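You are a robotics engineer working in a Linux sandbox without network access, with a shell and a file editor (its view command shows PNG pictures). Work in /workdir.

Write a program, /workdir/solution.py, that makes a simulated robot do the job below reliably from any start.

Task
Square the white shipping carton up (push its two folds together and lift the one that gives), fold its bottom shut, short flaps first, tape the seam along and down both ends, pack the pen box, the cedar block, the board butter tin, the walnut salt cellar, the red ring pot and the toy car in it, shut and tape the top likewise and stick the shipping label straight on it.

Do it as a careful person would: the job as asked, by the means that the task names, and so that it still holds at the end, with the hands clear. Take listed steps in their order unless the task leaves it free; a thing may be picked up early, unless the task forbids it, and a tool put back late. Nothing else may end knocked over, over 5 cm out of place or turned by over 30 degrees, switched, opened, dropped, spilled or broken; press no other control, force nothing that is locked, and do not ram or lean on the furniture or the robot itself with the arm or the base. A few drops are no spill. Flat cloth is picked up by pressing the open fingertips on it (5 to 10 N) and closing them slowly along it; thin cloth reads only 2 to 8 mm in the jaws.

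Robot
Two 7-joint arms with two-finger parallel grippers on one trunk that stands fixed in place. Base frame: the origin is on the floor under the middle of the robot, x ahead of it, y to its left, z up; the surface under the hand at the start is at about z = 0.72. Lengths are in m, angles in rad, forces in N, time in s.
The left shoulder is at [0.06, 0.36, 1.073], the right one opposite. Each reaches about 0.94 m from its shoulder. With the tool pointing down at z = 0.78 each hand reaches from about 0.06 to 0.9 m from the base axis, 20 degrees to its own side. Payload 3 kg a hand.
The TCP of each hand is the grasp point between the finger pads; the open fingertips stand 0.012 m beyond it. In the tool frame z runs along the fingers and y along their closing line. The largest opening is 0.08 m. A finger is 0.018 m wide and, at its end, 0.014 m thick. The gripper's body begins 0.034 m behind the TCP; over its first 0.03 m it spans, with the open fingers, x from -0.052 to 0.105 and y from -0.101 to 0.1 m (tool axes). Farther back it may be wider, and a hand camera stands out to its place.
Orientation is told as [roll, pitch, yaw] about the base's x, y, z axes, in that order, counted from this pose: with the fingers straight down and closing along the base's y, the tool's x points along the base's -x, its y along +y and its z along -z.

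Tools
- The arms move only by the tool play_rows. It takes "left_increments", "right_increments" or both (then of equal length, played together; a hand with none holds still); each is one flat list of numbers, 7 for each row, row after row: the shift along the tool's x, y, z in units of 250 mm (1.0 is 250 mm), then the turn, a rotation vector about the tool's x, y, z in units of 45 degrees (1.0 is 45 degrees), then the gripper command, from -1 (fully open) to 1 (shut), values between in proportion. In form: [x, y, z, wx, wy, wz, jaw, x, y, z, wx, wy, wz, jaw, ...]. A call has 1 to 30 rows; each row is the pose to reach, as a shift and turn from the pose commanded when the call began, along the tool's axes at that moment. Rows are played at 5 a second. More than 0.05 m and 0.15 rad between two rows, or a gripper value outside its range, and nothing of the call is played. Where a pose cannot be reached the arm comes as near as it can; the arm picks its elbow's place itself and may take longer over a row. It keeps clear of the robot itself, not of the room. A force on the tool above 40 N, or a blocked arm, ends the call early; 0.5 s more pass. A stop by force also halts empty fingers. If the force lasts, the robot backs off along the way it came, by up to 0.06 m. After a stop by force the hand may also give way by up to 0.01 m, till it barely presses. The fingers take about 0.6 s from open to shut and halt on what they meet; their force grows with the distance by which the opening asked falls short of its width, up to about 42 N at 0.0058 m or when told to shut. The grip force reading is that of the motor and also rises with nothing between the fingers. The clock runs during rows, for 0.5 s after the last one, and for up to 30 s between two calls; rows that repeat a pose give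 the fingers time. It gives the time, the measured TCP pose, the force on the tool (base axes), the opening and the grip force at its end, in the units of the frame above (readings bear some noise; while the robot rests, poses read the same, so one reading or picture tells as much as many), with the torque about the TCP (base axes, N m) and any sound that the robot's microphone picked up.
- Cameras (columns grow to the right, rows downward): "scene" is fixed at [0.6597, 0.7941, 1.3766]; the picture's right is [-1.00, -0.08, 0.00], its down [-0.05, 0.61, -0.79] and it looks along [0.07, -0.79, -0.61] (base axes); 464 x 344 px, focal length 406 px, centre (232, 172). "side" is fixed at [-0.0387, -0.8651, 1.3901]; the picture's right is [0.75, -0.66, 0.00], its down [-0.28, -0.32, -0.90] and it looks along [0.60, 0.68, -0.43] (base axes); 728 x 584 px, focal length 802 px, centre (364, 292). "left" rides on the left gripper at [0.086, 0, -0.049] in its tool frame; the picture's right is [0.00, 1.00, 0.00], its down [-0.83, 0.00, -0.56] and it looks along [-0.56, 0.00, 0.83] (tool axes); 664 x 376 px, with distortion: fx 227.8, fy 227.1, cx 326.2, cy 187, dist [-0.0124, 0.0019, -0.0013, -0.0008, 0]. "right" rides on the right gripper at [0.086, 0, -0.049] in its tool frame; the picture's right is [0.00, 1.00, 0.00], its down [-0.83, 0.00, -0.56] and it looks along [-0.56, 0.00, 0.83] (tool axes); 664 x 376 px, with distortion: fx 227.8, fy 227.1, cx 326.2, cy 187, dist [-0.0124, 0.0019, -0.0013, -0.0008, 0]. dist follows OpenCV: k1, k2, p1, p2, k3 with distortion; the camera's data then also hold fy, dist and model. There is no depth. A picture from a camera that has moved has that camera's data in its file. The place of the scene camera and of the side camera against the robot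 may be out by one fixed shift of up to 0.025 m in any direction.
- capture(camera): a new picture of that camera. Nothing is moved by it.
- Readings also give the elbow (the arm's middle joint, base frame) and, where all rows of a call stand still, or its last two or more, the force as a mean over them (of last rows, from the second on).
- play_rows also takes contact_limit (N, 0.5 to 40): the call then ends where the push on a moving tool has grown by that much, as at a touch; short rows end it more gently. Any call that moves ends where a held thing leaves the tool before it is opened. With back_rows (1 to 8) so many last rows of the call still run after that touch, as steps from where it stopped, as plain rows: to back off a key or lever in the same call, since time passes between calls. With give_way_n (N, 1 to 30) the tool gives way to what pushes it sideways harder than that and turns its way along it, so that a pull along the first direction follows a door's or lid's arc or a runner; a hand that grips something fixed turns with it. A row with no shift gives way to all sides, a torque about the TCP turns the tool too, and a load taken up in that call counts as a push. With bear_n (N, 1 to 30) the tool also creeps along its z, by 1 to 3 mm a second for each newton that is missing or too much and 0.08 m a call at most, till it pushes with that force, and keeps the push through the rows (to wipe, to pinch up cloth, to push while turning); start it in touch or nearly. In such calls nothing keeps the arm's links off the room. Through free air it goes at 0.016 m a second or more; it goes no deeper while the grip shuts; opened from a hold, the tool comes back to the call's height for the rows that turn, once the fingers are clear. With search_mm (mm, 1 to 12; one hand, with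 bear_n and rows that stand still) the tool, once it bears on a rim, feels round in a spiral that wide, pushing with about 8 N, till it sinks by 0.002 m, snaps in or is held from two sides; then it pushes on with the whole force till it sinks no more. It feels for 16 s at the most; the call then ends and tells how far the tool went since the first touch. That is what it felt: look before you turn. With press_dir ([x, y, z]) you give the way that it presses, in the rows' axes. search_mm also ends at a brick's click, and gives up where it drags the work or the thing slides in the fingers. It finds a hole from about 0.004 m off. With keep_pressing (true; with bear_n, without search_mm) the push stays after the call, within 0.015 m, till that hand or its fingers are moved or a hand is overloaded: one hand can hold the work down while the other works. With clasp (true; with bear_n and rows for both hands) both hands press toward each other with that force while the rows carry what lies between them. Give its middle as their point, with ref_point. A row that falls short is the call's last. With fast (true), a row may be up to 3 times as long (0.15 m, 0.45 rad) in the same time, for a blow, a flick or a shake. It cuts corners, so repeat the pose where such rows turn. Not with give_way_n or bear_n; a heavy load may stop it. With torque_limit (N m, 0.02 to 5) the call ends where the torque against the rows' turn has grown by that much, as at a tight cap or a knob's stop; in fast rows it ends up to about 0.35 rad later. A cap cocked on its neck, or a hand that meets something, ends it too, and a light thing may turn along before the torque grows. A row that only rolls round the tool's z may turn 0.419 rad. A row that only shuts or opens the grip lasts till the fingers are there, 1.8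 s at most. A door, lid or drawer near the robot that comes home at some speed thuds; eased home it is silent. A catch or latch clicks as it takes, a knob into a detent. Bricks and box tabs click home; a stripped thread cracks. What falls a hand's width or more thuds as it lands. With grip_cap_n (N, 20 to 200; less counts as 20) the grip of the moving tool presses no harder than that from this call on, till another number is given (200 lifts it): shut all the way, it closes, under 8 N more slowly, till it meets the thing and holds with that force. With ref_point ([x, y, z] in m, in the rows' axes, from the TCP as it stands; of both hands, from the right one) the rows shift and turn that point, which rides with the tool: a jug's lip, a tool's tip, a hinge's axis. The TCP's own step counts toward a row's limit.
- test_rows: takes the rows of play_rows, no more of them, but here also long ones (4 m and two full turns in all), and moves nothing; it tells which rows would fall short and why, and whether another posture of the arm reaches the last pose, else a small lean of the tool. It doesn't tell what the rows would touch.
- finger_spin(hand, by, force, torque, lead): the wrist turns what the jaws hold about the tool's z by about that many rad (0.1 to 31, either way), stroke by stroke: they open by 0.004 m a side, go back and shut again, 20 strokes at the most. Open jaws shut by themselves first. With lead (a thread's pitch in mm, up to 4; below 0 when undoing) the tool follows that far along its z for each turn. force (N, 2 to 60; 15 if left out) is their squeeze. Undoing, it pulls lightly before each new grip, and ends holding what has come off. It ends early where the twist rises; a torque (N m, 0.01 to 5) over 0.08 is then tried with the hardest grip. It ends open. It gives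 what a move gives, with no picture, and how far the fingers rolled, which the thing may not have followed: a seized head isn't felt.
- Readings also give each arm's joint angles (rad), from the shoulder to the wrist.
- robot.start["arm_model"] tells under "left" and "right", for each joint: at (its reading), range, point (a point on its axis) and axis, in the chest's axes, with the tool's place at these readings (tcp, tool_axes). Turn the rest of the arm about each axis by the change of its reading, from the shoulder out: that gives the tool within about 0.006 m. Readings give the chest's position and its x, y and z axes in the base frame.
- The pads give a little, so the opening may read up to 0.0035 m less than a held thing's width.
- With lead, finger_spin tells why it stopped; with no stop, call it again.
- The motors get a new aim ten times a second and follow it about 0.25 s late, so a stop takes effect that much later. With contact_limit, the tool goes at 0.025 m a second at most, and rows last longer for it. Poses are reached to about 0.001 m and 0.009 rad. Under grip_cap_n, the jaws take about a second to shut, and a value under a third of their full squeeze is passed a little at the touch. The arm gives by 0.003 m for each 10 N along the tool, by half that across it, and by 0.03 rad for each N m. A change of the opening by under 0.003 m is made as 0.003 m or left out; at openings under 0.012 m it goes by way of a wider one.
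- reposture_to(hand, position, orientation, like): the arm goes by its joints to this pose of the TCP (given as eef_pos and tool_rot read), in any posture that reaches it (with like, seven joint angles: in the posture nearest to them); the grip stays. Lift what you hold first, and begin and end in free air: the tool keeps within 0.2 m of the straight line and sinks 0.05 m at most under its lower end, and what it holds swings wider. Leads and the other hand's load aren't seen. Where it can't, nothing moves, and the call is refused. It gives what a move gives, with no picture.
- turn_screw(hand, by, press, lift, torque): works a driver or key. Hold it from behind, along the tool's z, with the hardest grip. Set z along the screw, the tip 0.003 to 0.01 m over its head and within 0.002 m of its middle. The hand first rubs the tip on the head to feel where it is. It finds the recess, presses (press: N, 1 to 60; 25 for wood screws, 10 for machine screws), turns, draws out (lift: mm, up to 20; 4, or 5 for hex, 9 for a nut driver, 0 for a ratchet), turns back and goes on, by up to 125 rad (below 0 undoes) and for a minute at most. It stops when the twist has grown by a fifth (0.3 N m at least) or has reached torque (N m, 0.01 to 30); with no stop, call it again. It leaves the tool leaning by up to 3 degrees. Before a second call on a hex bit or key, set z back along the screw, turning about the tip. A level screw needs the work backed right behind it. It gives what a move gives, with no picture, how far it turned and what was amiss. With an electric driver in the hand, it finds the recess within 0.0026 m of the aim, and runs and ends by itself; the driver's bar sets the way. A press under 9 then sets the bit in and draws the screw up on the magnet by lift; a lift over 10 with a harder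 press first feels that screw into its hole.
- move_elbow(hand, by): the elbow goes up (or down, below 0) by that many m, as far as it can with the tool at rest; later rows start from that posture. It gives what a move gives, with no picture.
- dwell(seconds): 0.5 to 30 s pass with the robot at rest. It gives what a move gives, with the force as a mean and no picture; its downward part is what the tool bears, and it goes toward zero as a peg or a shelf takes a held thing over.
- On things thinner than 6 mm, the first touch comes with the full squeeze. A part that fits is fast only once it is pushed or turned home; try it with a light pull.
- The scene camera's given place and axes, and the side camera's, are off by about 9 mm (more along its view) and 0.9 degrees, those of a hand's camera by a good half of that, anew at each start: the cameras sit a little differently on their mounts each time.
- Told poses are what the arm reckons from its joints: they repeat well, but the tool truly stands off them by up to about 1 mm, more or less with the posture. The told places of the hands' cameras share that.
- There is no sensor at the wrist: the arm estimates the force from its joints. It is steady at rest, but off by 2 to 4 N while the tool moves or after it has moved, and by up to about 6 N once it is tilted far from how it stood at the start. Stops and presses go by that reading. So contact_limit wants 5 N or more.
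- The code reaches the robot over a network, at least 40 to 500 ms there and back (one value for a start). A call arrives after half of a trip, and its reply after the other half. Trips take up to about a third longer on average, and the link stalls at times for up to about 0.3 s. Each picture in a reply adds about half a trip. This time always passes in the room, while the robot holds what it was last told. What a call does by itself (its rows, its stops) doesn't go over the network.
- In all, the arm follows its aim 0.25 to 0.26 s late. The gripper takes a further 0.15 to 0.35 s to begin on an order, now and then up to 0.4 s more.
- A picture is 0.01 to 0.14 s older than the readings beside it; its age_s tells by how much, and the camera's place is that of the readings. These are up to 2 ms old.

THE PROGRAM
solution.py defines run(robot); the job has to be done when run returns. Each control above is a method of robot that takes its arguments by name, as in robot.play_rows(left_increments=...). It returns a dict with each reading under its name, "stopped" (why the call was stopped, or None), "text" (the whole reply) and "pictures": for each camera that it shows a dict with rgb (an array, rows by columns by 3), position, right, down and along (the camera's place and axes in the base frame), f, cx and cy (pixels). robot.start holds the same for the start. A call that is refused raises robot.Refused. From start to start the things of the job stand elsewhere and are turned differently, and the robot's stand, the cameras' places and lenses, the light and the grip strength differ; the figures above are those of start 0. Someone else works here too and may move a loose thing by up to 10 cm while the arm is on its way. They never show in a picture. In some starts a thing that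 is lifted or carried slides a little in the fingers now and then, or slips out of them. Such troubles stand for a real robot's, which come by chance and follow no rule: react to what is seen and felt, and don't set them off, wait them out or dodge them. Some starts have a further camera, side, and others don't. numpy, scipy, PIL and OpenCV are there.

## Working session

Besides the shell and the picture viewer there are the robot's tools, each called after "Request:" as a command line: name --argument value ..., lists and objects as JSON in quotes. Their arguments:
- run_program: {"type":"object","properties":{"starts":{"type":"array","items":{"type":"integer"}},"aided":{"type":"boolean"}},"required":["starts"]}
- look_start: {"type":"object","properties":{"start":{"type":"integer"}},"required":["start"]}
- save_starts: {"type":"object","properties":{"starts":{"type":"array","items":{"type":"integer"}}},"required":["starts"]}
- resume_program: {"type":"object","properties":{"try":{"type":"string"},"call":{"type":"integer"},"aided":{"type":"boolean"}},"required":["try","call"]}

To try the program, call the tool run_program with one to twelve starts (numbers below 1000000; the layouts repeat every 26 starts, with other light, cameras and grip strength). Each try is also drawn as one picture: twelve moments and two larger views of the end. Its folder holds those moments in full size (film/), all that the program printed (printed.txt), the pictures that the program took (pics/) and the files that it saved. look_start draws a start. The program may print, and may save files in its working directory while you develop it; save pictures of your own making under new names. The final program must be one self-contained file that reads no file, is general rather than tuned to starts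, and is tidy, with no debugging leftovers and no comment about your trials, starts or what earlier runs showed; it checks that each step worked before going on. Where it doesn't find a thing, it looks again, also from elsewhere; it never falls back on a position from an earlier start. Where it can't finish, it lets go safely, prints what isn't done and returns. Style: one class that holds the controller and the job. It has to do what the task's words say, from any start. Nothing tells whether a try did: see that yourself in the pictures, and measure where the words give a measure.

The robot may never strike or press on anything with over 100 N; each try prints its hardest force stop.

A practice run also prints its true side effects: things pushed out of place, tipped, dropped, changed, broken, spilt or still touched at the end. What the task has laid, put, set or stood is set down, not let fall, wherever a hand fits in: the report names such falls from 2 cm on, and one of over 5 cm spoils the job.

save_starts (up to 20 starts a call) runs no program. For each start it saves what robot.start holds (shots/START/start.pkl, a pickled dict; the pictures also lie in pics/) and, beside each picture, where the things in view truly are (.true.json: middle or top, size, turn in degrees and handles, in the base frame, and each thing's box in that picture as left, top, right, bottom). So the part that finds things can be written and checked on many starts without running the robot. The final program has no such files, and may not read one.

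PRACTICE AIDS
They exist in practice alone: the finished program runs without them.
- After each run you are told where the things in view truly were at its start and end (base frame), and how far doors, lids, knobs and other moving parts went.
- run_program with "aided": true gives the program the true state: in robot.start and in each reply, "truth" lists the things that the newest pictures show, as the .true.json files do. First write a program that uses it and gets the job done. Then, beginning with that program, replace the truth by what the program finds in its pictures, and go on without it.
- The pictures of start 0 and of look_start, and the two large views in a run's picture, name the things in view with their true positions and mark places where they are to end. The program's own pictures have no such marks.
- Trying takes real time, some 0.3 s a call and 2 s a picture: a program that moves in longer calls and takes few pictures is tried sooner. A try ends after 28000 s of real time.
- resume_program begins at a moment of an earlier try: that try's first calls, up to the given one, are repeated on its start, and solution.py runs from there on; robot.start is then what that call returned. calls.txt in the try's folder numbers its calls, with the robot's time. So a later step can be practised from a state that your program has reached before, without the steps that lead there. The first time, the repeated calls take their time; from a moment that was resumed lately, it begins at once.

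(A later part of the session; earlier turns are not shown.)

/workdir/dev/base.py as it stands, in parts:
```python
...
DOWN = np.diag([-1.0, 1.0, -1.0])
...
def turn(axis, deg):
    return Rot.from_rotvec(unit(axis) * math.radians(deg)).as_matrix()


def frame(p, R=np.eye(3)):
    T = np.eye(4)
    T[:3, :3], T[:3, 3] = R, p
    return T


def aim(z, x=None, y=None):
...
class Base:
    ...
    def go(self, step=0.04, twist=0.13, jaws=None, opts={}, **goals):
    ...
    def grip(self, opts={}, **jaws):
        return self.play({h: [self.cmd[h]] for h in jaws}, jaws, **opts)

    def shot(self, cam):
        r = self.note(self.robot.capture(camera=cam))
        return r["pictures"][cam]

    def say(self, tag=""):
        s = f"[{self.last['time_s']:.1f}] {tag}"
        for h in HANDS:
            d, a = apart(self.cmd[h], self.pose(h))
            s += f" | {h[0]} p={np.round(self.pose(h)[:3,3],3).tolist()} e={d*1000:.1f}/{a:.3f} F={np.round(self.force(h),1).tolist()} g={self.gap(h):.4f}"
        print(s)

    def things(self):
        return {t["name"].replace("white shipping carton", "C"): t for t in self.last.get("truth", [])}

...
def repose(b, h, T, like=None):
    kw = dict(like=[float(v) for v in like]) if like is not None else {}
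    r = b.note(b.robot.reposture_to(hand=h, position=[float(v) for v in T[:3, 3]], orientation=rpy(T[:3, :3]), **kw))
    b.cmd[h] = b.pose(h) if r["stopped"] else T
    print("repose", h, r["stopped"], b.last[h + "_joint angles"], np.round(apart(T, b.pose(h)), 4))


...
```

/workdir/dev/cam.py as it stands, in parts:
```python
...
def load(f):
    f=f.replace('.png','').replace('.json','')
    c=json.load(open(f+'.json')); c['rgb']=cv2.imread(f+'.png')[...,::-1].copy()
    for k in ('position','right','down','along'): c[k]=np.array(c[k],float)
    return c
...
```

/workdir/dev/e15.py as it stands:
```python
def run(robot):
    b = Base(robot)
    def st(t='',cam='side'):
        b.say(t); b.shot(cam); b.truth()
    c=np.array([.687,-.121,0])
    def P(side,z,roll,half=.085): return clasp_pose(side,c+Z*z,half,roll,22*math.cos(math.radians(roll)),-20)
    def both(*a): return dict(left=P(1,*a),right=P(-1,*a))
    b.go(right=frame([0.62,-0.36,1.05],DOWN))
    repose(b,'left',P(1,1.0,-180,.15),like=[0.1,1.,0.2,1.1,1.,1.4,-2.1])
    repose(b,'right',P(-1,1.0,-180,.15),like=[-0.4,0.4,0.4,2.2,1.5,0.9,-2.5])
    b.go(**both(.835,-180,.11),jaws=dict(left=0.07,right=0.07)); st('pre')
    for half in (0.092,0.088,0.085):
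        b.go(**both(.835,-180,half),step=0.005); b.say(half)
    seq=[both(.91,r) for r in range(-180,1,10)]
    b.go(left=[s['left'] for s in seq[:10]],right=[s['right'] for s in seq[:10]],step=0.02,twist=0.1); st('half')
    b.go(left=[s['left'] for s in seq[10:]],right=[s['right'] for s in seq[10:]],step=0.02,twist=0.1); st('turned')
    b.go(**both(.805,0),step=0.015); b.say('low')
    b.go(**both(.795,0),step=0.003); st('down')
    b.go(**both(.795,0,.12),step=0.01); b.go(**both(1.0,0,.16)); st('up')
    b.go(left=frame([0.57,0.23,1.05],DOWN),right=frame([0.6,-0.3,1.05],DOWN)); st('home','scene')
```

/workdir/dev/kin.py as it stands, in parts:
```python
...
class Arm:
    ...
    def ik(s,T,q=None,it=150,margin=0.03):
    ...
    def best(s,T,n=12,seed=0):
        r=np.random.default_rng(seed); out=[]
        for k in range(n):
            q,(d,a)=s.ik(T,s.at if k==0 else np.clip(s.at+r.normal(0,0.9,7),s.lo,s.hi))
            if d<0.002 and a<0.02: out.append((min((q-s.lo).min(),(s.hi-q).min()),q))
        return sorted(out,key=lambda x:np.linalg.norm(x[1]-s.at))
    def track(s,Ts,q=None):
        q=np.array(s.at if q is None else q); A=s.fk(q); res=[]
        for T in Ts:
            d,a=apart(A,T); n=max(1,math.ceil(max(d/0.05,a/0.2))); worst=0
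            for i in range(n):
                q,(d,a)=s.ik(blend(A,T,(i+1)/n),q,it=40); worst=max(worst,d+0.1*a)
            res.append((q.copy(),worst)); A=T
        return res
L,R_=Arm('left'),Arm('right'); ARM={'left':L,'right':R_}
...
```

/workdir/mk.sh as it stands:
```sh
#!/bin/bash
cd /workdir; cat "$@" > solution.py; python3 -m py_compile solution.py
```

Request:
resume_program --try "028_start9" --call 232 --aided true

```text
start 9: the program ran to its end; ended at 387 s after 30 calls; force stops 0; side effects: none; picture: runs/030_start9/film.png
truly, at the start (base frame, m): white shipping carton middle [0.74, -0.035, 0.722], turned -90.0 degrees; pen box middle [0.887, 0.225, 0.747], turned -89.0 degrees; white shipping carton inside top [0.695, -0.035, 0.808], turned -90.0 degrees; cedar block middle [0.72, 0.181, 0.746], turned -93.0 degrees; board butter tin middle [0.805, 0.273, 0.748], turned -90.0 degrees; walnut salt cellar middle [0.805, 0.179, 0.753], turned -90.0 degrees; red ring pot middle [0.72, 0.275, 0.752], turned -90.0 degrees; toy car middle [0.645, 0.225, 0.752], turned -86.0 degrees; shipping label middle [0.924, -0.32, 0.795], turned -90.0 degrees; white shipping carton back bottom flap middle [0.646, -0.205, 0.732], turned to 0.0 degrees (shut 90.0, open 0.0); white shipping carton right bottom flap middle [0.65, -0.24, 0.725], turned to -0.0 degrees (shut 90.0, open 0.0); white shipping carton back wall middle [0.74, -0.205, 0.732], turned to 178.0 degrees (shut 90.0, open 0.0); white shipping carton right wall middle [0.74, -0.24, 0.725], turned to 2.0 degrees (shut 90.0, open 0.0); white shipping carton front bottom flap middle [0.646, -0.035, 0.722], turned to 0.0 degrees (shut 90.0, open 0.0); order board middle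 [0.765, 0.225, 0.727], turned -90.0 degrees; white shipping carton left bottom flap middle [0.65, 0.0, 0.729], turned to 0.0 degrees (shut 90.0, open 0.0)
truly, at the end (base frame, m): white shipping carton middle [0.658, -0.203, 0.856], turned -20.0 degrees; pen box middle [0.887, 0.225, 0.747], turned -89.0 degrees; white shipping carton inside top [0.688, -0.122, 0.901], turned -20.0 degrees; cedar block middle [0.72, 0.181, 0.746], turned -93.0 degrees; board butter tin middle [0.805, 0.273, 0.748], turned -90.0 degrees; walnut salt cellar middle [0.805, 0.18, 0.753], turned -90.0 degrees; red ring pot middle [0.72, 0.275, 0.752], turned -90.0 degrees; toy car middle [0.645, 0.225, 0.752], turned -86.0 degrees; shipping label middle [0.924, -0.32, 0.795], turned -90.0 degrees; white shipping carton back wall middle [0.718, -0.04, 0.856], turned to 90.2 degrees (shut 90.0, open 0.0); white shipping carton back top flap middle [0.718, -0.041, 0.763], turned to 0.8 degrees (shut 90.0, open 0.0); white shipping carton front top flap middle [0.658, -0.202, 0.763], turned to 0.8 degrees (shut 90.0, open 0.0); white shipping carton front bottom flap middle [0.673, -0.162, 0.907], turned to 90.1 degrees (shut 90.0, open 0.0); white shipping carton back bottom flap middle [0.703, -0.081, 0.907], turned to 90.1 degrees (shut 90.0, open 0.0); white shipping carton left bottom flap middle [0.614, -0.095, 0.903], turned to 89.9 degrees (shut 90.0, open 0.0); white shipping carton right bottom flap middle [0.762, -0.148, 0.903], turned to 89.9 degrees (shut 90.0, open 0.0)
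truly, parts that move: white shipping carton back bottom flap turns from 90 (shut) to 0 (open) degrees: 0 at the start, 0 to 90.2 on the way, 90.1 at the end; white shipping carton right bottom flap turns from 90 (shut) to 0 (open) degrees: -0 at the start, -0 to 90 on the way, 89.9 at the end; white shipping carton back wall turns from 90 (shut) to 0 (open) degrees: 178 at the start, 90.2 to 178 on the way, 90.2 at the end; white shipping carton right wall turns from 90 (shut) to 0 (open) degrees: 2 at the start, 2 to 2 on the way, 2 at the end; white shipping carton front bottom flap turns from 90 (shut) to 0 (open) degrees: 0 at the start, 0 to 90.2 on the way, 90.1 at the end; white shipping carton left bottom flap turns from 90 (shut) to 0 (open) degrees: 0 at the start, 0 to 90 on the way, 89.9 at the end; white shipping carton front top flap turns from 90 (shut) to 0 (open) degrees: 0.6 at the start, 0.4 to 0.9 on the way, 0.8 at the end; white shipping carton back top flap turns from 90 (shut) to 0 (open) degrees: 1.4 at the start, 0.8 to 1.4 on the way, 0.8 at the end
[355.1] free | l p=[0.725, -0.014, 0.834] e=0.9/0.004 F=[2.2, -5.0, 0.5] g=0.0697 | r p=[0.648, -0.228, 0.835] e=0.4/0.002 F=[-1.6, 0.3, 2.0] g=0.0699
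[356.5] in | l p=[0.723, -0.024, 0.835] e=4.4/0.004 F=[4.7, 2.4, 0.0] g=0.0697 | r p=[0.653, -0.218, 0.834] e=4.8/0.005 F=[-4.3, -6.8, 2.0] g=0.0699
[358.0] (-22, 0.085) | l p=[0.723, -0.024, 0.855] e=4.9/0.005 F=[6.9, 2.0, -3.1] g=0.0697 | r p=[0.652, -0.218, 0.854] e=4.4/0.004 F=[-4.1, -5.4, 0.8] g=0.0699
     [([0.657, -0.202, 0.856], 90)]
[361.4] free | l p=[0.726, -0.015, 0.835] e=0.6/0.004 F=[2.0, -5.6, -2.2] g=0.0697 | r p=[0.648, -0.228, 0.835] e=0.6/0.003 F=[-1.8, -0.3, 0.8] g=0.0699
[362.9] in | l p=[0.723, -0.023, 0.835] e=10.4/0.006 F=[8.2, 10.3, -1.3] g=0.0697 | r p=[0.654, -0.217, 0.834] e=8.5/0.006 F=[-6.5, -14.1, 0.3] g=0.0699
[364.5] (-22, 0.08) | l p=[0.724, -0.024, 0.856] e=10.5/0.006 F=[6.2, 9.7, -1.8] g=0.0697 | r p=[0.654, -0.217, 0.853] e=8.5/0.006 F=[-7.6, -14.4, 0.6] g=0.0699
     [([0.658, -0.202, 0.856], 90)]
[368.3] free | l p=[0.726, -0.014, 0.851] e=1.1/0.003 F=[1.8, -4.5, -1.8] g=0.0697 | r p=[0.648, -0.227, 0.85] e=0.7/0.003 F=[-1.7, 1.3, -0.2] g=0.0699
[369.6] in | l p=[0.722, -0.025, 0.85] e=4.4/0.003 F=[4.8, 3.3, -0.7] g=0.0697 | r p=[0.653, -0.217, 0.849] e=3.9/0.003 F=[-5.4, -6.3, 1.1] g=0.0701
[371.2] (-10, 0.085) | l p=[0.723, -0.025, 0.87] e=4.6/0.003 F=[5.6, 2.0, -2.8] g=0.0697 | r p=[0.653, -0.217, 0.869] e=3.7/0.005 F=[-4.3, -7.2, 0.5] g=0.0701
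     [([0.658, -0.203, 0.876], 90)]
[374.9] free | l p=[0.726, -0.015, 0.85] e=0.8/0.003 F=[3.0, -4.6, -0.6] g=0.0697 | r p=[0.649, -0.227, 0.85] e=0.6/0.004 F=[-3.3, 0.0, 0.2] g=0.0699
[376.0] in | l p=[0.722, -0.026, 0.85] e=4.1/0.004 F=[6.9, 2.2, -0.7] g=0.0697 | r p=[0.653, -0.215, 0.85] e=3.3/0.004 F=[-5.0, -5.6, 3.1] g=0.0702
[377.6] (0, 0.085) | l p=[0.722, -0.026, 0.869] e=4.4/0.004 F=[6.3, 1.3, -2.0] g=0.0697 | r p=[0.654, -0.216, 0.869] e=3.8/0.005 F=[-4.6, -4.5, 1.0] g=0.0702
     [([0.659, -0.203, 0.876], 90)]
[381.5] free | l p=[0.726, -0.014, 0.835] e=0.4/0.003 F=[3.7, -4.3, 0.0] g=0.0697 | r p=[0.648, -0.228, 0.835] e=0.4/0.003 F=[-2.1, 0.7, 0.3] g=0.0699
[382.9] in | l p=[0.722, -0.024, 0.835] e=4.9/0.002 F=[6.0, 3.5, -0.6] g=0.0697 | r p=[0.653, -0.218, 0.834] e=3.9/0.003 F=[-3.8, -7.6, 0.5] g=0.0699
[384.5] (-22, 0.085) | l p=[0.723, -0.024, 0.855] e=4.5/0.003 F=[4.7, 2.6, -2.3] g=0.0697 | r p=[0.652, -0.218, 0.854] e=4.3/0.003 F=[-5.0, -6.3, 0.7] g=0.0699
     [([0.658, -0.203, 0.856], 90)]
```

```bash
cd /workdir; cat $(ls -d runs/* | tail -1)/printed.txt | cut -c1-220
```

```text
[355.1] free | l p=[0.725, -0.014, 0.834] e=0.9/0.004 F=[2.2, -5.0, 0.5] g=0.0697 | r p=[0.648, -0.228, 0.835] e=0.4/0.002 F=[-1.6, 0.3, 2.0] g=0.0699
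[356.5] in | l p=[0.723, -0.024, 0.835] e=4.4/0.004 F=[4.7, 2.4, 0.0] g=0.0697 | r p=[0.653, -0.218, 0.834] e=4.8/0.005 F=[-4.3, -6.8, 2.0] g=0.0699
[358.0] (-22, 0.085) | l p=[0.723, -0.024, 0.855] e=4.9/0.005 F=[6.9, 2.0, -3.1] g=0.0697 | r p=[0.652, -0.218, 0.854] e=4.4/0.004 F=[-4.1, -5.4, 0.8] g=0.0699
     [([0.657, -0.202, 0.856], 90)]
[361.4] free | l p=[0.726, -0.015, 0.835] e=0.6/0.004 F=[2.0, -5.6, -2.2] g=0.0697 | r p=[0.648, -0.228, 0.835] e=0.6/0.003 F=[-1.8, -0.3, 0.8] g=0.0699
[362.9] in | l p=[0.723, -0.023, 0.835] e=10.4/0.006 F=[8.2, 10.3, -1.3] g=0.0697 | r p=[0.654, -0.217, 0.834] e=8.5/0.006 F=[-6.5, -14.1, 0.3] g=0.0699
[364.5] (-22, 0.08) | l p=[0.724, -0.024, 0.856] e=10.5/0.006 F=[6.2, 9.7, -1.8] g=0.0697 | r p=[0.654, -0.217, 0.853] e=8.5/0.006 F=[-7.6, -14.4, 0.6] g=0.0699
     [([0.658, -0.202, 0.856], 90)]
[368.3] free | l p=[0.726, -0.014, 0.851] e=1.1/0.003 F=[1.8, -4.5, -1.8] g=0.0697 | r p=[0.648, -0.227, 0.85] e=0.7/0.003 F=[-1.7, 1.3, -0.2] g=0.0699
[369.6] in | l p=[0.722, -0.025, 0.85] e=4.4/0.003 F=[4.8, 3.3, -0.7] g=0.0697 | r p=[0.653, -0.217, 0.849] e=3.9/0.003 F=[-5.4, -6.3, 1.1] g=0.0701
[371.2] (-10, 0.085) | l p=[0.723, -0.025, 0.87] e=4.6/0.003 F=[5.6, 2.0, -2.8] g=0.0697 | r p=[0.653, -0.217, 0.869] e=3.7/0.005 F=[-4.3, -7.2, 0.5] g=0.0701
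     [([0.658, -0.203, 0.876], 90)]
[374.9] free | l p=[0.726, -0.015, 0.85] e=0.8/0.003 F=[3.0, -4.6, -0.6] g=0.0697 | r p=[0.649, -0.227, 0.85] e=0.6/0.004 F=[-3.3, 0.0, 0.2] g=0.0699
[376.0] in | l p=[0.722, -0.026, 0.85] e=4.1/0.004 F=[6.9, 2.2, -0.7] g=0.0697 | r p=[0.653, -0.215, 0.85] e=3.3/0.004 F=[-5.0, -5.6, 3.1] g=0.0702
[377.6] (0, 0.085) | l p=[0.722, -0.026, 0.869] e=4.4/0.004 F=[6.3, 1.3, -2.0] g=0.0697 | r p=[0.654, -0.216, 0.869] e=3.8/0.005 F=[-4.6, -4.5, 1.0] g=0.0702
     [([0.659, -0.203, 0.876], 90)]
[381.5] free | l p=[0.726, -0.014, 0.835] e=0.4/0.003 F=[3.7, -4.3, 0.0] g=0.0697 | r p=[0.648, -0.228, 0.835] e=0.4/0.003 F=[-2.1, 0.7, 0.3] g=0.0699
[382.9] in | l p=[0.722, -0.024, 0.835] e=4.9/0.002 F=[6.0, 3.5, -0.6] g=0.0697 | r p=[0.653, -0.218, 0.834] e=3.9/0.003 F=[-3.8, -7.6, 0.5] g=0.0699
[384.5] (-22, 0.085) | l p=[0.723, -0.024, 0.855] e=4.5/0.003 F=[4.7, 2.6, -2.3] g=0.0697 | r p=[0.652, -0.218, 0.854] e=4.3/0.003 F=[-5.0, -6.3, 0.7] g=0.0699
     [([0.658, -0.203, 0.856], 90)]
```

```bash
cd /workdir
sed -i 's/22\*math.cos/13*math.cos/; s/half=.085/half=.084/; s/0.088,0.085/0.088,0.084/' dev/e15.py; ./mk.sh dev/base.py dev/e15.py
```

```text
(no output)
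```

Request:
resume_program --try "027_start9" --call 224 --aided true

```text
start 9: the program ran to its end; ended at 375 s after 20 calls; force stops 0; side effects: none; picture: runs/031_start9/film.png
truly, at the start (base frame, m): white shipping carton middle [0.74, -0.035, 0.722], turned -90.0 degrees; pen box middle [0.887, 0.225, 0.747], turned -89.0 degrees; white shipping carton inside top [0.695, -0.035, 0.808], turned -90.0 degrees; cedar block middle [0.72, 0.181, 0.746], turned -93.0 degrees; board butter tin middle [0.805, 0.273, 0.748], turned -90.0 degrees; walnut salt cellar middle [0.805, 0.179, 0.753], turned -90.0 degrees; red ring pot middle [0.72, 0.275, 0.752], turned -90.0 degrees; toy car middle [0.645, 0.225, 0.752], turned -86.0 degrees; shipping label middle [0.924, -0.32, 0.795], turned -90.0 degrees; white shipping carton back bottom flap middle [0.646, -0.205, 0.732], turned to 0.0 degrees (shut 90.0, open 0.0); white shipping carton right bottom flap middle [0.65, -0.24, 0.725], turned to -0.0 degrees (shut 90.0, open 0.0); white shipping carton back wall middle [0.74, -0.205, 0.732], turned to 178.0 degrees (shut 90.0, open 0.0); white shipping carton right wall middle [0.74, -0.24, 0.725], turned to 2.0 degrees (shut 90.0, open 0.0); white shipping carton front bottom flap middle [0.646, -0.035, 0.722], turned to 0.0 degrees (shut 90.0, open 0.0); order board middle [0.765, 0.225, 0.727], turned -90.0 degrees; white shipping carton left bottom flap middle [0.65, 0.0, 0.729], turned to 0.0 degrees (shut 90.0, open 0.0)
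truly, at the end (base frame, m): white shipping carton middle [0.659, -0.203, 0.772], turned 160.0 degrees; pen box middle [0.887, 0.225, 0.747], turned -89.0 degrees; cedar block middle [0.72, 0.181, 0.746], turned -93.0 degrees; board butter tin middle [0.805, 0.273, 0.748], turned -90.0 degrees; walnut salt cellar middle [0.805, 0.18, 0.753], turned -90.0 degrees; red ring pot middle [0.72, 0.275, 0.752], turned -90.0 degrees; toy car middle [0.645, 0.225, 0.752], turned -86.0 degrees; shipping label middle [0.924, -0.32, 0.795], turned -90.0 degrees; white shipping carton front top flap middle [0.659, -0.202, 0.866], turned to 0.4 degrees (shut 90.0, open 0.0); white shipping carton right top flap middle [0.573, -0.08, 0.862], turned to -0.1 degrees (shut 90.0, open 0.0); white shipping carton left top flap middle [0.802, -0.162, 0.862], turned to 0.5 degrees (shut 90.0, open 0.0); white shipping carton back top flap middle [0.717, -0.04, 0.866], turned to 1.4 degrees (shut 90.0, open 0.0); white shipping carton right wall middle [0.573, -0.08, 0.772], turned to 89.8 degrees (shut 90.0, open 0.0); white shipping carton front bottom flap middle [0.673, -0.162, 0.722], turned to 90.2 degrees (shut 90.0, open 0.0); white shipping carton left wall middle [0.803, -0.162, 0.772], turned to 89.8 degrees (shut 90.0, open 0.0); order board middle [0.765, 0.225, 0.727], turned -90.0 degrees
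truly, parts that move: white shipping carton back bottom flap turns from 90 (shut) to 0 (open) degrees: 0 at the start, 0 to 90.2 on the way, 90.2 at the end; white shipping carton right bottom flap turns from 90 (shut) to 0 (open) degrees: -0 at the start, -0 to 90 on the way, 89.9 at the end; white shipping carton back wall turns from 90 (shut) to 0 (open) degrees: 178 at the start, 90.2 to 178 on the way, 90.2 at the end; white shipping carton right wall turns from 90 (shut) to 0 (open) degrees: 2 at the start, 2 to 89.8 on the way, 89.8 at the end; white shipping carton front bottom flap turns from 90 (shut) to 0 (open) degrees: 0 at the start, 0 to 90.2 on the way, 90.2 at the end; white shipping carton left bottom flap turns from 90 (shut) to 0 (open) degrees: 0 at the start, 0 to 90 on the way, 89.9 at the end; white shipping carton front top flap turns from 90 (shut) to 0 (open) degrees: 0.6 at the start, 0.4 to 0.6 on the way, 0.4 at the end; white shipping carton right top flap turns from 90 (shut) to 0 (open) degrees: -0.1 at the start, -0.1 to -0.1 on the way, -0.1 at the end
repose left None [0.01, 0.983, 0.298, 1.082, 1.068, 1.513, -2.023] [0.0004 0.0047]
repose right None [-0.468, 0.253, 0.332, 2.227, 1.536, 1.203, -2.447] [0.0006 0.0023]
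[351.4] pre | l p=[0.73, -0.005, 0.836] e=1.3/0.008 F=[2.8, -4.0, -0.6] g=0.0697 | r p=[0.645, -0.237, 0.835] e=0.5/0.004 F=[-0.8, 1.5, 3.1] g=0.0699
   T: C [0.657, -0.203, 0.856] yaw -20.0 tilt 90; baW=90; bbf=90; btf=2; fbf=90; ftf=1; in [0.687, -0.121, 0.901]; lbf=90; rbf=90
[352.8] 0.092 | l p=[0.723, -0.023, 0.836] e=0.8/0.006 F=[3.3, -3.4, -0.2] g=0.0697 | r p=[0.652, -0.22, 0.835] e=1.1/0.003 F=[-3.0, 0.4, 1.4] g=0.0699
[353.6] 0.088 | l p=[0.722, -0.025, 0.835] e=1.3/0.005 F=[4.3, -0.6, -0.1] g=0.0697 | r p=[0.652, -0.217, 0.835] e=1.0/0.001 F=[-3.1, -1.9, 0.0] g=0.0701
[354.3] 0.084 | l p=[0.723, -0.024, 0.835] e=5.7/0.003 F=[6.6, 6.3, 0.4] g=0.0697 | r p=[0.654, -0.217, 0.835] e=4.6/0.001 F=[-6.0, -6.9, 1.1] g=0.0701
[359.3] half | l p=[0.722, -0.026, 0.91] e=5.7/0.005 F=[6.4, 2.8, -2.2] g=0.0697 | r p=[0.654, -0.216, 0.908] e=4.6/0.002 F=[-3.5, -8.6, 2.7] g=0.0699
   T: C [0.681, -0.211, 0.909] yaw 158.0 tilt 90; baW=90; bbf=90; btf=1; fbf=90; ftf=0; in [0.753, -0.144, 0.909]; lbf=90; rbf=90
[363.5] turned | l p=[0.723, -0.024, 0.91] e=6.3/0.006 F=[7.2, 3.2, 0.7] g=0.0698 | r p=[0.653, -0.217, 0.909] e=4.5/0.005 F=[-4.1, -7.2, 1.1] g=0.0701
   T: C [0.659, -0.202, 0.882] yaw 160.0 tilt 90; baW=90; bbf=90; btf=1; fbf=90; ftf=0; lbf=90; leW=90; rbf=90
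[365.7] low | l p=[0.723, -0.025, 0.805] e=5.5/0.005 F=[5.2, 5.2, -1.4] g=0.0698 | r p=[0.653, -0.217, 0.804] e=5.1/0.003 F=[-4.8, -8.2, 0.5] g=0.0701
[367.0] down | l p=[0.723, -0.024, 0.799] e=7.4/0.009 F=[3.9, 6.6, 8.2] g=0.0698 | r p=[0.654, -0.217, 0.798] e=5.4/0.008 F=[-6.7, -8.4, 9.3] g=0.0699
   T: C [0.659, -0.203, 0.772] yaw 160.0 tilt 90; baW=90; bbf=90; btf=1; fbf=90; ftf=0; lbf=90; leW=90; rbf=90
[370.2] up | l p=[0.746, 0.042, 0.999] e=0.8/0.005 F=[3.3, -3.2, -2.3] g=0.0697 | r p=[0.628, -0.284, 1.0] e=0.3/0.002 F=[-1.3, 0.8, 1.6] g=0.0699
   T: C [0.659, -0.203, 0.772] yaw 160.0 tilt 90; baW=90; bbf=90; btf=1; fbf=90; ftf=0; ltf=0; riW=90; rtf=-0
[374.5] home | l p=[0.57, 0.23, 1.05] e=0.6/0.003 F=[-2.3, -2.1, 2.6] g=0.0697 | r p=[0.6, -0.3, 1.05] e=0.2/0.007 F=[-1.7, -0.2, -1.7] g=0.0699
   T: C [0.659, -0.203, 0.772] yaw 160.0 tilt 90; btf=1; fbf=90; ftf=0; leW=90; ltf=0; riW=90; rtf=-0
```

```bash
cd /workdir
cat > dev/k23.py <<'E'
from kin import *
def reach(R,y,z=0.75):
    lo,hi=0.7,1.05; q=None
    b=L.best(frame([0.75,y,z],R),6)
    if not b: return 0
    q=b[0][1]
    x=0.75
    while x<1.05:
        q2,(d,a)=L.ik(frame([x+0.005,y,z],R),q,it=60)
        if d>0.001 or a>0.01: break
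        q=q2; x+=0.005
    return x
for y in (0.21,0.27):
  for tilt in (0,8,14,20):
    print(y,'tilt',tilt,end=': ')
    for yaw,lean in ((0,0),(0,15),(0,30),(15,30),(15,45),(25,30),(25,45)):
        R=turn(Y,-tilt)@turn(Z,yaw)@turn(X,-lean)@turn(Z,90)@DOWN
        print((yaw,lean),'%.3f'%reach(R,y),end=' ')
    print()
for y in (0.17,0.22,0.27):
    print(y,[round(reach(turn(Y,-t)@DOWN,y),3) for t in (0,5,10,15,20,25,30)])
E
cd dev; python3 k23.py
```

```text
0.21 tilt 0: (0, 0) 0.840 (0, 15) 0.850 (0, 30) 0.850 (15, 30) 0.875 (15, 45) 0.880 (25, 30) 0.885 (25, 45) 0.895 
0.21 tilt 8: (0, 0) 0.870 (0, 15) 0.875 (0, 30) 0.870 (15, 30) 0.890 (15, 45) 0.895 (25, 30) 0.905 (25, 45) 0.910 
0.21 tilt 14: (0, 0) 0.885 (0, 15) 0.890 (0, 30) 0.885 (15, 30) 0.905 (15, 45) 0.900 (25, 30) 0.915 (25, 45) 0.915 
0.21 tilt 20: (0, 0) 0.900 (0, 15) 0.905 (0, 30) 0.900 (15, 30) 0.915 (15, 45) 0.910 (25, 30) 0.920 (25, 45) 0.920 
0.27 tilt 0: (0, 0) 0.850 (0, 15) 0.855 (0, 30) 0.850 (15, 30) 0.875 (15, 45) 0.880 (25, 30) 0.890 (25, 45) 0.900 
0.27 tilt 8: (0, 0) 0.875 (0, 15) 0.880 (0, 30) 0.875 (15, 30) 0.895 (15, 45) 0.895 (25, 30) 0.910 (25, 45) 0.910 
0.27 tilt 14: (0, 0) 0.895 (0, 15) 0.895 (0, 30) 0.890 (15, 30) 0.910 (15, 45) 0.905 (25, 30) 0.920 (25, 45) 0.920 
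0.27 tilt 20: (0, 0) 0.910 (0, 15) 0.910 (0, 30) 0.900 (15, 30) 0.920 (15, 45) 0.910 (25, 30) 0.925 (25, 45) 0.925 
0.17 [0.835, 0.85, 0.865, 0.88, 0.89, 0.9, 0.91]
0.22 [0.845, 0.86, 0.875, 0.89, 0.9, 0.91, 0.92]
0.27 [0.85, 0.87, 0.885, 0.895, 0.91, 0.92, 0.93]
```

```bash
cd /workdir
cat > dev/k24.py <<'E'
from kin import *
for p,yaws in (((.8,.27,.75),(0,90,-90,180)),((.65,.22,.75),(90,-90)),((.69,-.12,.75),(70,-110)),((.69,-.12,.98),(70,-110))):
    for yaw in yaws:
        T=frame(p,turn(Z,yaw)@DOWN)
        r=L.track([frame([.6,.2,.95],turn(Z,yaw*k/3)@DOWN) for k in (1,2,3)]+[T])[-1]
        print(p,yaw,r[0].round(2),round(r[1],4))
E
cd dev; python3 k24.py; python3 - <<'E'
import json
d=json.load(open('/workdir/shots/9/pics/000_scene.true.json'))
for t in (d if isinstance(d,list) else d['things']):
    if 'carton' not in t['name']: print(t)
E
```

```text
(0.8, 0.27, 0.75) 0 [ 0.08  1.07  0.06  1.23 -0.07  0.84  0.15] 0.0
(0.8, 0.27, 0.75) 90 [ 0.47  1.16 -0.52  1.21  0.61  0.93  1.42] 0.0
(0.8, 0.27, 0.75) -90 [ 0.03  1.07  0.12  1.23 -0.14  0.84 -1.38] 0.0
(0.8, 0.27, 0.75) 180 [ 0.81  1.6  -1.32  1.17  1.5   1.32  2.05] 0.0758
(0.65, 0.22, 0.75) 90 [ 0.73  0.8  -0.48  1.92  0.65  0.58  1.39] 0.0
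(0.65, 0.22, 0.75) -90 [ 0.09  0.71  0.14  1.95 -0.19  0.49 -1.21] 0.0
(0.69, -0.12, 0.75) 70 [ 0.85  1.4  -0.49  0.7   0.54  1.13  1.73] 0.0
(0.69, -0.12, 0.75) -110 [ 0.57  1.35  0.19  0.72 -0.21  1.09 -1.21] 0.0
(0.69, -0.12, 0.98) 70 [ 0.85  1.06 -0.48  0.72  0.42  1.43  1.76] 0.0
(0.69, -0.12, 0.98) -110 [ 0.54  1.03  0.27  0.72 -0.23  1.41 -1.2 ] 0.0
{'name': 'pen box', 'centre': [0.887, 0.225, 0.747], 'size': [0.15, 0.04, 0.024], 'yaw': -89.0, 'tilt': 0, 'foot_top_z': [0.735, 0.759], 'box': [165, 217, 217, 289]}
{'name': 'cedar block', 'centre': [0.72, 0.181, 0.746], 'size': [0.07, 0.042, 0.022], 'yaw': -93.0, 'tilt': 0, 'foot_top_z': [0.735, 0.757], 'box': [261, 246, 295, 287]}
{'name': 'board butter tin', 'centre': [0.805, 0.273, 0.748], 'size': [0.054, 0.054, 0.026], 'yaw': -90.0, 'tilt': 0, 'foot_top_z': [0.735, 0.761], 'box': [204, 272, 233, 303]}
{'name': 'walnut salt cellar', 'centre': [0.805, 0.179, 0.753], 'size': [0.055, 0.055, 0.037], 'yaw': -90.0, 'tilt': 0, 'foot_top_z': [0.735, 0.772], 'box': [225, 232, 253, 263]}
{'name': 'red ring pot', 'centre': [0.72, 0.275, 0.752], 'size': [0.042, 0.042, 0.035], 'yaw': -90.0, 'tilt': 0, 'foot_top_z': [0.735, 0.77], 'box': [248, 292, 271, 320]}
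{'name': 'toy car', 'centre': [0.645, 0.225, 0.752], 'size': [0.084, 0.041, 0.034], 'yaw': -86.0, 'tilt': 0, 'foot_top_z': [0.735, 0.769], 'box': [291, 279, 322, 324]}
{'name': 'shipping label', 'centre': [0.924, -0.32, 0.795], 'size': [0.076, 0.114, 0.0], 'yaw': -90.0, 'tilt': 0, 'foot_top_z': [0.794, 0.796], 'box': [252, 59, 303, 87]}
{'name': 'order board', 'centre': [0.765, 0.225, 0.727], 'size': [0.19, 0.31, 0.015], 'yaw': -90.0, 'tilt': 0, 'foot_top_z': [0.72, 0.735], 'box': [155, 215, 338, 344]}
```

```bash
cd /workdir; cat > dev/e17.py <<'E'
def run(robot):
    b = Base(robot)
    def st(t='',cam='scene'):
        b.say(t); b.shot(cam)
        out=[]
        for n,t in b.things().items():
            if n=='C': out.append(f"C {t['centre']} {t.get('yaw')}")
            elif 'top flap' in n: out.append(f"{n[2]}={t['now']:.0f}")
            elif n in G: d=np.array(t['centre'])-c; out.append(f"{n.split()[-1]} {d@u:.3f},{d@v:.3f},{d[2]:.3f} t{t.get('tilt')} y{t.get('yaw')}")
        print('    ','; '.join(out))
    def up(T,h): return frame(T[:3,3]+Z*h,T[:3,:3])
    c=np.array([.688,-.121,0]); u=turn(Z,-20)@X; v=turn(Z,-20)@Y
    G={'board butter tin':((.805,.273),-90,.054,.026,1,.004,1,.064),'walnut salt cellar':((.805,.18),-90,.055,.037,-1,.004,1,.062),
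       'toy car':((.645,.225),-86,.041,.034,1,.012,-1,.070),'cedar block':((.72,.181),-93,.042,.022,-1,.014,-1,.070)}
    for n,(p,yaw,w,hh,row,off,end,to) in G.items():
        R=turn(Z,yaw+90+90*row)@DOWN
        T=frame(np.array([*p,0.7505])+R[:,0]*off,R)
        b.go(left=[up(T,0.22),up(T,0.05)],jaws=dict(left=w+0.016)); b.go(left=T,step=0.015)
        b.grip(left=0,opts=dict(grip_cap_n=20)); b.grip(left=0); b.say('held')
        R=turn(Z,-20+90*row)@DOWN
        def B(uu,z,tilt=0): return frame(c+uu*u+row*0.0255*v+Z*z,turn(v,-tilt)@R)
        b.go(left=[up(T,0.21),B(0,0.96),B(0,0.92)])
        b.go(left=[B(0,0.80),B(end*0.013,0.76)],step=0.02); st('in')
        b.go(left=B(end*0.013,0.7435),step=0.005); b.say('down')
        b.grip(left=w+0.012); b.go(left=B(end*0.013,0.7435+hh+0.005),step=0.015)
        b.go(left=B(-end*0.014,0.7435+hh+0.005,end*-10),jaws=dict(left=0.0)); b.grip(left=0)
        b.go(left=B(-end*0.03,0.752,end*-10),step=0.01); st('behind')
        b.go(left=[B(end*0.013,0.7435)],step=0.008,twist=0.05)
        b.grip(left=min(0.08,2*(to-0.013-0.018))); st('pushed')
        b.go(left=[B(0,0.76),B(0,0.96)],step=0.03,jaws=dict(left=0.03))
    st('end'); b.shot('left')
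E
./mk.sh dev/base.py dev/e17.py; tail -1 runs/031_start9/calls.txt
```

```text
244 374.5 s capture
```

Request:
resume_program --try "031_start9" --call 244 --aided true

```text
start 9: the program ran to its end; ended at 492 s after 77 calls; force stops 6, the hardest at 59 N; side effects: none; picture: runs/032_start9/film.png
truly, at the start (base frame, m): white shipping carton middle [0.74, -0.035, 0.722], turned -90.0 degrees; pen box middle [0.887, 0.225, 0.747], turned -89.0 degrees; white shipping carton inside top [0.695, -0.035, 0.808], turned -90.0 degrees; cedar block middle [0.72, 0.181, 0.746], turned -93.0 degrees; board butter tin middle [0.805, 0.273, 0.748], turned -90.0 degrees; walnut salt cellar middle [0.805, 0.179, 0.753], turned -90.0 degrees; red ring pot middle [0.72, 0.275, 0.752], turned -90.0 degrees; toy car middle [0.645, 0.225, 0.752], turned -86.0 degrees; shipping label middle [0.924, -0.32, 0.795], turned -90.0 degrees; white shipping carton back bottom flap middle [0.646, -0.205, 0.732], turned to 0.0 degrees (shut 90.0, open 0.0); white shipping carton right bottom flap middle [0.65, -0.24, 0.725], turned to -0.0 degrees (shut 90.0, open 0.0); white shipping carton back wall middle [0.74, -0.205, 0.732], turned to 178.0 degrees (shut 90.0, open 0.0); white shipping carton right wall middle [0.74, -0.24, 0.725], turned to 2.0 degrees (shut 90.0, open 0.0); white shipping carton front bottom flap middle [0.646, -0.035, 0.722], turned to 0.0 degrees (shut 90.0, open 0.0); order board middle [0.765, 0.225, 0.727], turned -90.0 degrees; white shipping carton left bottom flap middle [0.65, 0.0, 0.729], turned to 0.0 degrees (shut 90.0, open 0.0)
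truly, at the end (base frame, m): white shipping carton middle [0.663, -0.205, 0.772], turned 154.0 degrees; pen box middle [0.887, 0.225, 0.747], turned -89.0 degrees; white shipping carton inside top [0.7, -0.127, 0.728], turned 154.0 degrees; cedar block middle [0.725, 0.176, 0.746], turned -96.0 degrees; board butter tin middle [0.757, -0.122, 0.74], turned -115.0 degrees; walnut salt cellar middle [0.679, -0.148, 0.742], turned -106.0 degrees; red ring pot middle [0.72, 0.275, 0.752], turned -90.0 degrees; toy car middle [0.579, 0.202, 0.74], turned -87.0 degrees; shipping label middle [0.924, -0.32, 0.795], turned -90.0 degrees; white shipping carton front top flap middle [0.663, -0.205, 0.866], turned to 0.4 degrees (shut 90.0, open 0.0); white shipping carton back top flap middle [0.738, -0.048, 0.866], turned to -1.5 degrees (shut 90.0, open 0.0); white shipping carton right top flap middle [0.589, -0.074, 0.862], turned to -1.3 degrees (shut 90.0, open 0.0); white shipping carton left top flap middle [0.81, -0.18, 0.862], turned to 0.5 degrees (shut 90.0, open 0.0); white shipping carton back wall middle [0.738, -0.049, 0.772], turned to 90.2 degrees (shut 90.0, open 0.0); white shipping carton right wall middle [0.59, -0.074, 0.772], turned to 89.8 degrees (shut 90.0, open 0.0); white shipping carton left wall middle [0.81, -0.18, 0.772], turned to 89.8 degrees (shut 90.0, open 0.0)
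truly, parts that move: white shipping carton back bottom flap turns from 90 (shut) to 0 (open) degrees: 0 at the start, 0 to 90.2 on the way, 90 at the end; white shipping carton right bottom flap turns from 90 (shut) to 0 (open) degrees: -0 at the start, -0 to 90 on the way, 89.7 at the end; white shipping carton back wall turns from 90 (shut) to 0 (open) degrees: 178 at the start, 90.2 to 178 on the way, 90.2 at the end; white shipping carton right wall turns from 90 (shut) to 0 (open) degrees: 2 at the start, 2 to 89.8 on the way, 89.8 at the end; white shipping carton front bottom flap turns from 90 (shut) to 0 (open) degrees: 0 at the start, 0 to 90.2 on the way, 90 at the end; white shipping carton left bottom flap turns from 90 (shut) to 0 (open) degrees: 0 at the start, 0 to 90 on the way, 89.7 at the end; white shipping carton front top flap turns from 90 (shut) to 0 (open) degrees: 0.6 at the start, 0.4 to 0.6 on the way, 0.4 at the end; white shipping carton right top flap turns from 90 (shut) to 0 (open) degrees: -0.1 at the start, -3.7 to -0.1 on the way, -1.3 at the end
n 0.063,0.025,0.740 t0 y-113.0; cellar 0.023,-0.031,0.742 t0 y-111.0; car -0.145,0.302,0.752 t0 y-87.0; f=0; b=-1; r=-2; l=0
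[461.5] pushed | l p=[0.664, 0.197, 0.769] e=291.7/0.420 F=[-0.9, -1.3, 8.5] g=0.0776 | r p=[0.6, -0.3, 1.05] e=0.3/0.003 F=[-1.4, 0.4, -0.7] g=0.0699
     C [0.667, -0.207, 0.772] 157.0; block -0.072,0.295,0.746 t0 y-93.0; tin 0.063,0.025,0.740 t0 y-113.0; cellar 0.023,-0.031,0.742 t0 y-111.0; car -0.198,0.279,0.752 t2 y-91.0; f=0; b=-1; r=-2
STOP stopped in row 3 (left hand): the force on the tool passed its limit at 54 N (the readings
[467.5] held | l p=[0.669, 0.194, 0.764] e=0.9/0.005 F=[-2.9, -1.1, 2.6] g=0.0000 | r p=[0.6, -0.3, 1.05] e=0.4/0.003 F=[0.0, -1.3, -0.3] g=0.0699
[478.3] in | l p=[0.67, -0.143, 0.772] e=12.6/0.007 F=[-1.2, -3.4, 22.9] g=0.0000 | r p=[0.6, -0.3, 1.05] e=0.5/0.002 F=[-1.1, 0.1, -1.5] g=0.0699
     C [0.663, -0.206, 0.772] 156.0; block -0.067,0.292,0.746 t0 y-96.0; tin 0.060,0.024,0.740 t0 y-113.0; cellar 0.019,-0.031,0.742 t0 y-112.0; car -0.213,0.266,0.740 t90 y-87.0; f=0; r=-4
STOP stopped in row 4 (left hand): the force on the tool passed its limit at 46 N (the readings
[479.6] down | l p=[0.671, -0.143, 0.773] e=0.0/0.000 F=[-2.1, -1.5, 4.4] g=0.0006 | r p=[0.6, -0.3, 1.05] e=0.7/0.002 F=[0.6, 0.1, -1.1] g=0.0699
STOP stopped in row 3 (left hand): the force on the tool passed its limit at 47 N (the readings
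[485.7] behind | l p=[0.703, -0.155, 0.773] e=0.0/0.000 F=[-3.2, 1.6, 8.6] g=0.0004 | r p=[0.6, -0.3, 1.05] e=0.5/0.001 F=[0.1, 1.7, -1.6] g=0.0699
     C [0.68, -0.213, 0.772] 156.0; block -0.067,0.292,0.746 t0 y-96.0; tin 0.079,0.022,0.740 t0 y-113.0; cellar 0.039,-0.028,0.742 t0 y-105.0; car -0.213,0.266,0.740 t90 y-87.0; f=0
STOP stopped in row 7 (left hand): the force on the tool passed its limit at 47 N (the readings
[489.7] pushed | l p=[0.684, -0.147, 0.773] e=0.4/0.003 F=[-1.3, -2.2, 1.7] g=0.0780 | r p=[0.601, -0.3, 1.05] e=0.8/0.001 F=[0.5, 0.1, 0.7] g=0.0699
     C [0.666, -0.208, 0.772] 155.0; block -0.067,0.292,0.746 t0 y-96.0; tin 0.067,0.022,0.740 t0 y-114.0; cellar 0.025,-0.027,0.742 t0 y-106.0; car -0.213,0.266,0.740 t90 y-87.0; f=0
[491.9] end | l p=[0.679, -0.144, 0.96] e=0.9/0.004 F=[-3.0, -2.5, 1.3] g=0.0302 | r p=[0.601, -0.3, 1.05] e=1.0/0.001 F=[-0.4, 0.5, -1.6] g=0.0699
     C [0.663, -0.205, 0.772] 154.0; block -0.067,0.292,0.746 t0 y-96.0; tin 0.065,0.023,0.740 t0 y-115.0; cellar 0.001,-0.028,0.742 t0 y-106.0; car -0.213,0.266,0.740 t90 y-87.0; f=0; b=-2; r=-1; l=0
```

```bash
cd /workdir; cat $(ls -d runs/* | tail -1)/printed.txt | sed 's/| r p.*//' | cut -c1-260
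```

```text
[382.6] held | l p=[0.805, 0.268, 0.75] e=1.2/0.003 F=[-1.8, -1.4, 1.9] g=0.0540 
[389.0] in | l p=[0.708, -0.102, 0.761] e=1.4/0.008 F=[-1.8, 0.0, 2.0] g=0.0540 
     C [0.659, -0.203, 0.772] 160.0; block -0.073,0.295,0.746 t0 y-93.0; tin 0.013,0.029,0.759 t0 y-110.0; cellar 0.007,0.323,0.753 t0 y-90.0; car -0.159,0.310,0.752 t0 y-86.0; b=1
[390.4] down | l p=[0.708, -0.102, 0.744] e=1.3/0.008 F=[-1.6, -0.5, 1.9] g=0.0540 
[397.3] behind | l p=[0.671, -0.087, 0.764] e=11.7/0.030 F=[6.9, -2.0, 15.5] g=0.0000 
     C [0.657, -0.204, 0.772] 160.0; block -0.073,0.295,0.746 t0 y-93.0; tin 0.008,0.026,0.742 t13 y-110.0; cellar 0.007,0.323,0.753 t0 y-90.0; car -0.159,0.310,0.752 t0 y-86.0; b=1; r=-0
[401.4] pushed | l p=[0.71, -0.105, 0.763] e=20.2/0.035 F=[-3.6, -0.5, 2.4] g=0.0658 
     C [0.687, -0.219, 0.772] 160.0; block -0.073,0.295,0.746 t0 y-93.0; tin 0.080,0.023,0.741 t5 y-110.0; cellar 0.007,0.323,0.753 t0 y-90.0; car -0.159,0.310,0.752 t0 y-86.0; b=1; r=-0
[413.5] held | l p=[0.804, 0.185, 0.752] e=1.8/0.015 F=[-2.7, -1.4, 2.2] g=0.0540 
[420.5] in | l p=[0.685, -0.146, 0.775] e=16.3/0.016 F=[-1.7, -1.8, 0.5] g=0.0540 
     C [0.671, -0.208, 0.772] 159.0; block -0.073,0.295,0.746 t0 y-93.0; tin 0.061,0.028,0.740 t0 y-111.0; cellar 0.007,-0.030,0.777 t0 y-110.0; car -0.159,0.310,0.752 t0 y-86.0; f=0
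[422.1] down | l p=[0.684, -0.145, 0.759] e=18.3/0.016 F=[-1.1, -2.2, 3.0] g=0.0540 
[427.9] behind | l p=[0.661, -0.137, 0.774] e=24.0/0.102 F=[3.6, -3.5, 13.1] g=0.0000 
     C [0.659, -0.204, 0.772] 158.0; block -0.073,0.295,0.746 t0 y-93.0; tin 0.052,0.026,0.740 t0 y-112.0; cellar -0.003,-0.030,0.742 t0 y-110.0; car -0.159,0.310,0.752 t0 y-86.0; f=0; r=-2
[432.0] pushed | l p=[0.698, -0.152, 0.772] e=29.8/0.091 F=[-0.4, -2.1, 3.2] g=0.0617 
     C [0.683, -0.213, 0.772] 158.0; block -0.073,0.295,0.746 t0 y-93.0; tin 0.078,0.025,0.740 t0 y-112.0; cellar 0.039,-0.031,0.742 t0 y-110.0; car -0.159,0.310,0.752 t0 y-86.0; f=0
STOP stopped in row 1 (left hand): the force on the tool passed its limit at 46 N (the readings
[444.5] held | l p=[0.655, 0.208, 0.768] e=0.6/0.006 F=[-2.8, -3.4, 6.0] g=0.0256 
STOP stopped in row 5 (left hand): the force on the tool passed its limit at 59 N (the readings
[447.0] in | l p=[0.659, 0.21, 0.767] e=0.0/0.000 F=[-2.2, -2.4, 8.4] g=0.0256 
     C [0.667, -0.207, 0.772] 157.0; block -0.073,0.295,0.746 t0 y-93.0; tin 0.063,0.025,0.740 t0 y-113.0; cellar 0.023,-0.031,0.742 t0 y-111.0; car -0.147,0.317,0.752 t0 y-85.0; f=0; b=-1; r=-2
[449.8] down | l p=[0.664, 0.197, 0.767] e=290.9/0.421 F=[-2.0, -0.5, 7.3] g=0.0256 
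[458.1] behind | l p=[0.707, 0.2, 0.777] e=308.8/0.417 F=[-3.7, -0.2, 4.3] g=0.0000 
     C [0.667, -0.207, 0.772] 157.0; block -0.072,0.295,0.746 t0 y-93.0; tin 0.063,0.025,0.740 t0 y-113.0; cellar 0.023,-0.031,0.742 t0 y-111.0; car -0.145,0.302,0.752 t0 y-87.0; f=0; b=-1; r=-2; l=0
[461.5] pushed | l p=[0.664, 0.197, 0.769] e=291.7/0.420 F=[-0.9, -1.3, 8.5] g=0.0776 
     C [0.667, -0.207, 0.772] 157.0; block -0.072,0.295,0.746 t0 y-93.0; tin 0.063,0.025,0.740 t0 y-113.0; cellar 0.023,-0.031,0.742 t0 y-111.0; car -0.198,0.279,0.752 t2 y-91.0; f=0; b=-1; r=-2
STOP stopped in row 3 (left hand): the force on the tool passed its limit at 54 N (the readings
[467.5] held | l p=[0.669, 0.194, 0.764] e=0.9/0.005 F=[-2.9, -1.1, 2.6] g=0.0000 
[478.3] in | l p=[0.67, -0.143, 0.772] e=12.6/0.007 F=[-1.2, -3.4, 22.9] g=0.0000 
     C [0.663, -0.206, 0.772] 156.0; block -0.067,0.292,0.746 t0 y-96.0; tin 0.060,0.024,0.740 t0 y-113.0; cellar 0.019,-0.031,0.742 t0 y-112.0; car -0.213,0.266,0.740 t90 y-87.0; f=0; r=-4
STOP stopped in row 4 (left hand): the force on the tool passed its limit at 46 N (the readings
[479.6] down | l p=[0.671, -0.143, 0.773] e=0.0/0.000 F=[-2.1, -1.5, 4.4] g=0.0006 
STOP stopped in row 3 (left hand): the force on the tool passed its limit at 47 N (the readings
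[485.7] behind | l p=[0.703, -0.155, 0.773] e=0.0/0.000 F=[-3.2, 1.6, 8.6] g=0.0004 
     C [0.68, -0.213, 0.772] 156.0; block -0.067,0.292,0.746 t0 y-96.0; tin 0.079,0.022,0.740 t0 y-113.0; cellar 0.039,-0.028,0.742 t0 y-105.0; car -0.213,0.266,0.740 t90 y-87.0; f=0
STOP stopped in row 7 (left hand): the force on the tool passed its limit at 47 N (the readings
[489.7] pushed | l p=[0.684, -0.147, 0.773] e=0.4/0.003 F=[-1.3, -2.2, 1.7] g=0.0780 
     C [0.666, -0.208, 0.772] 155.0; block -0.067,0.292,0.746 t0 y-96.0; tin 0.067,0.022,0.740 t0 y-114.0; cellar 0.025,-0.027,0.742 t0 y-106.0; car -0.213,0.266,0.740 t90 y-87.0; f=0
[491.9] end | l p=[0.679, -0.144, 0.96] e=0.9/0.004 F=[-3.0, -2.5, 1.3] g=0.0302 
     C [0.663, -0.205, 0.772] 154.0; block -0.067,0.292,0.746 t0 y-96.0; tin 0.065,0.023,0.740 t0 y-115.0; cellar 0.001,-0.028,0.742 t0 y-106.0; car -0.213,0.266,0.740 t90 y-87.0; f=0; b=-2; r=-1; l=0
```

```bash
cd /workdir
cat > dev/e18.py <<'E'
def run(robot):
    b = Base(robot)
    def st(t='',cams=('left',)):
        b.say(t)
        for cam in cams: b.shot(cam)
        print('    ',[(n,t['centre'],t.get('size'),t.get('yaw'),t.get('tilt'),t.get('foot_top_z')) for n,t in b.things().items() if 'label' in n])
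    def up(T,h): return frame(T[:3,3]+Z*h,T[:3,:3])
    th=math.radians(30); z=np.array([math.cos(th),0,-math.sin(th)])
    R=aim(z,x=-Y)
    def P(x,zz=0.797): return frame([x,-0.32,zz],R)
    b.go(left=frame([0.74,-0.06,0.86],aim([0.35,-0.75,-0.55],x=-Z*0+np.array([0,-0.5,0.8]))),right=frame([0.6,-0.32,1.0],DOWN))
    repose(b,'right',P(0.78,0.93))
    b.go(right=P(0.84),jaws=dict(right=0.025)); st('pre')
    b.go(right=P(0.874),step=0.01); st('at')
    b.grip(right=0,opts=dict(grip_cap_n=20)); b.grip(right=0); st('pinched')
    b.go(right=P(0.86,0.81),step=0.005); st('pull')
    b.go(right=P(0.82,0.85),step=0.01); st('pull2',('left','side'))
E
./mk.sh dev/base.py dev/e18.py
```

```text
(no output)
```

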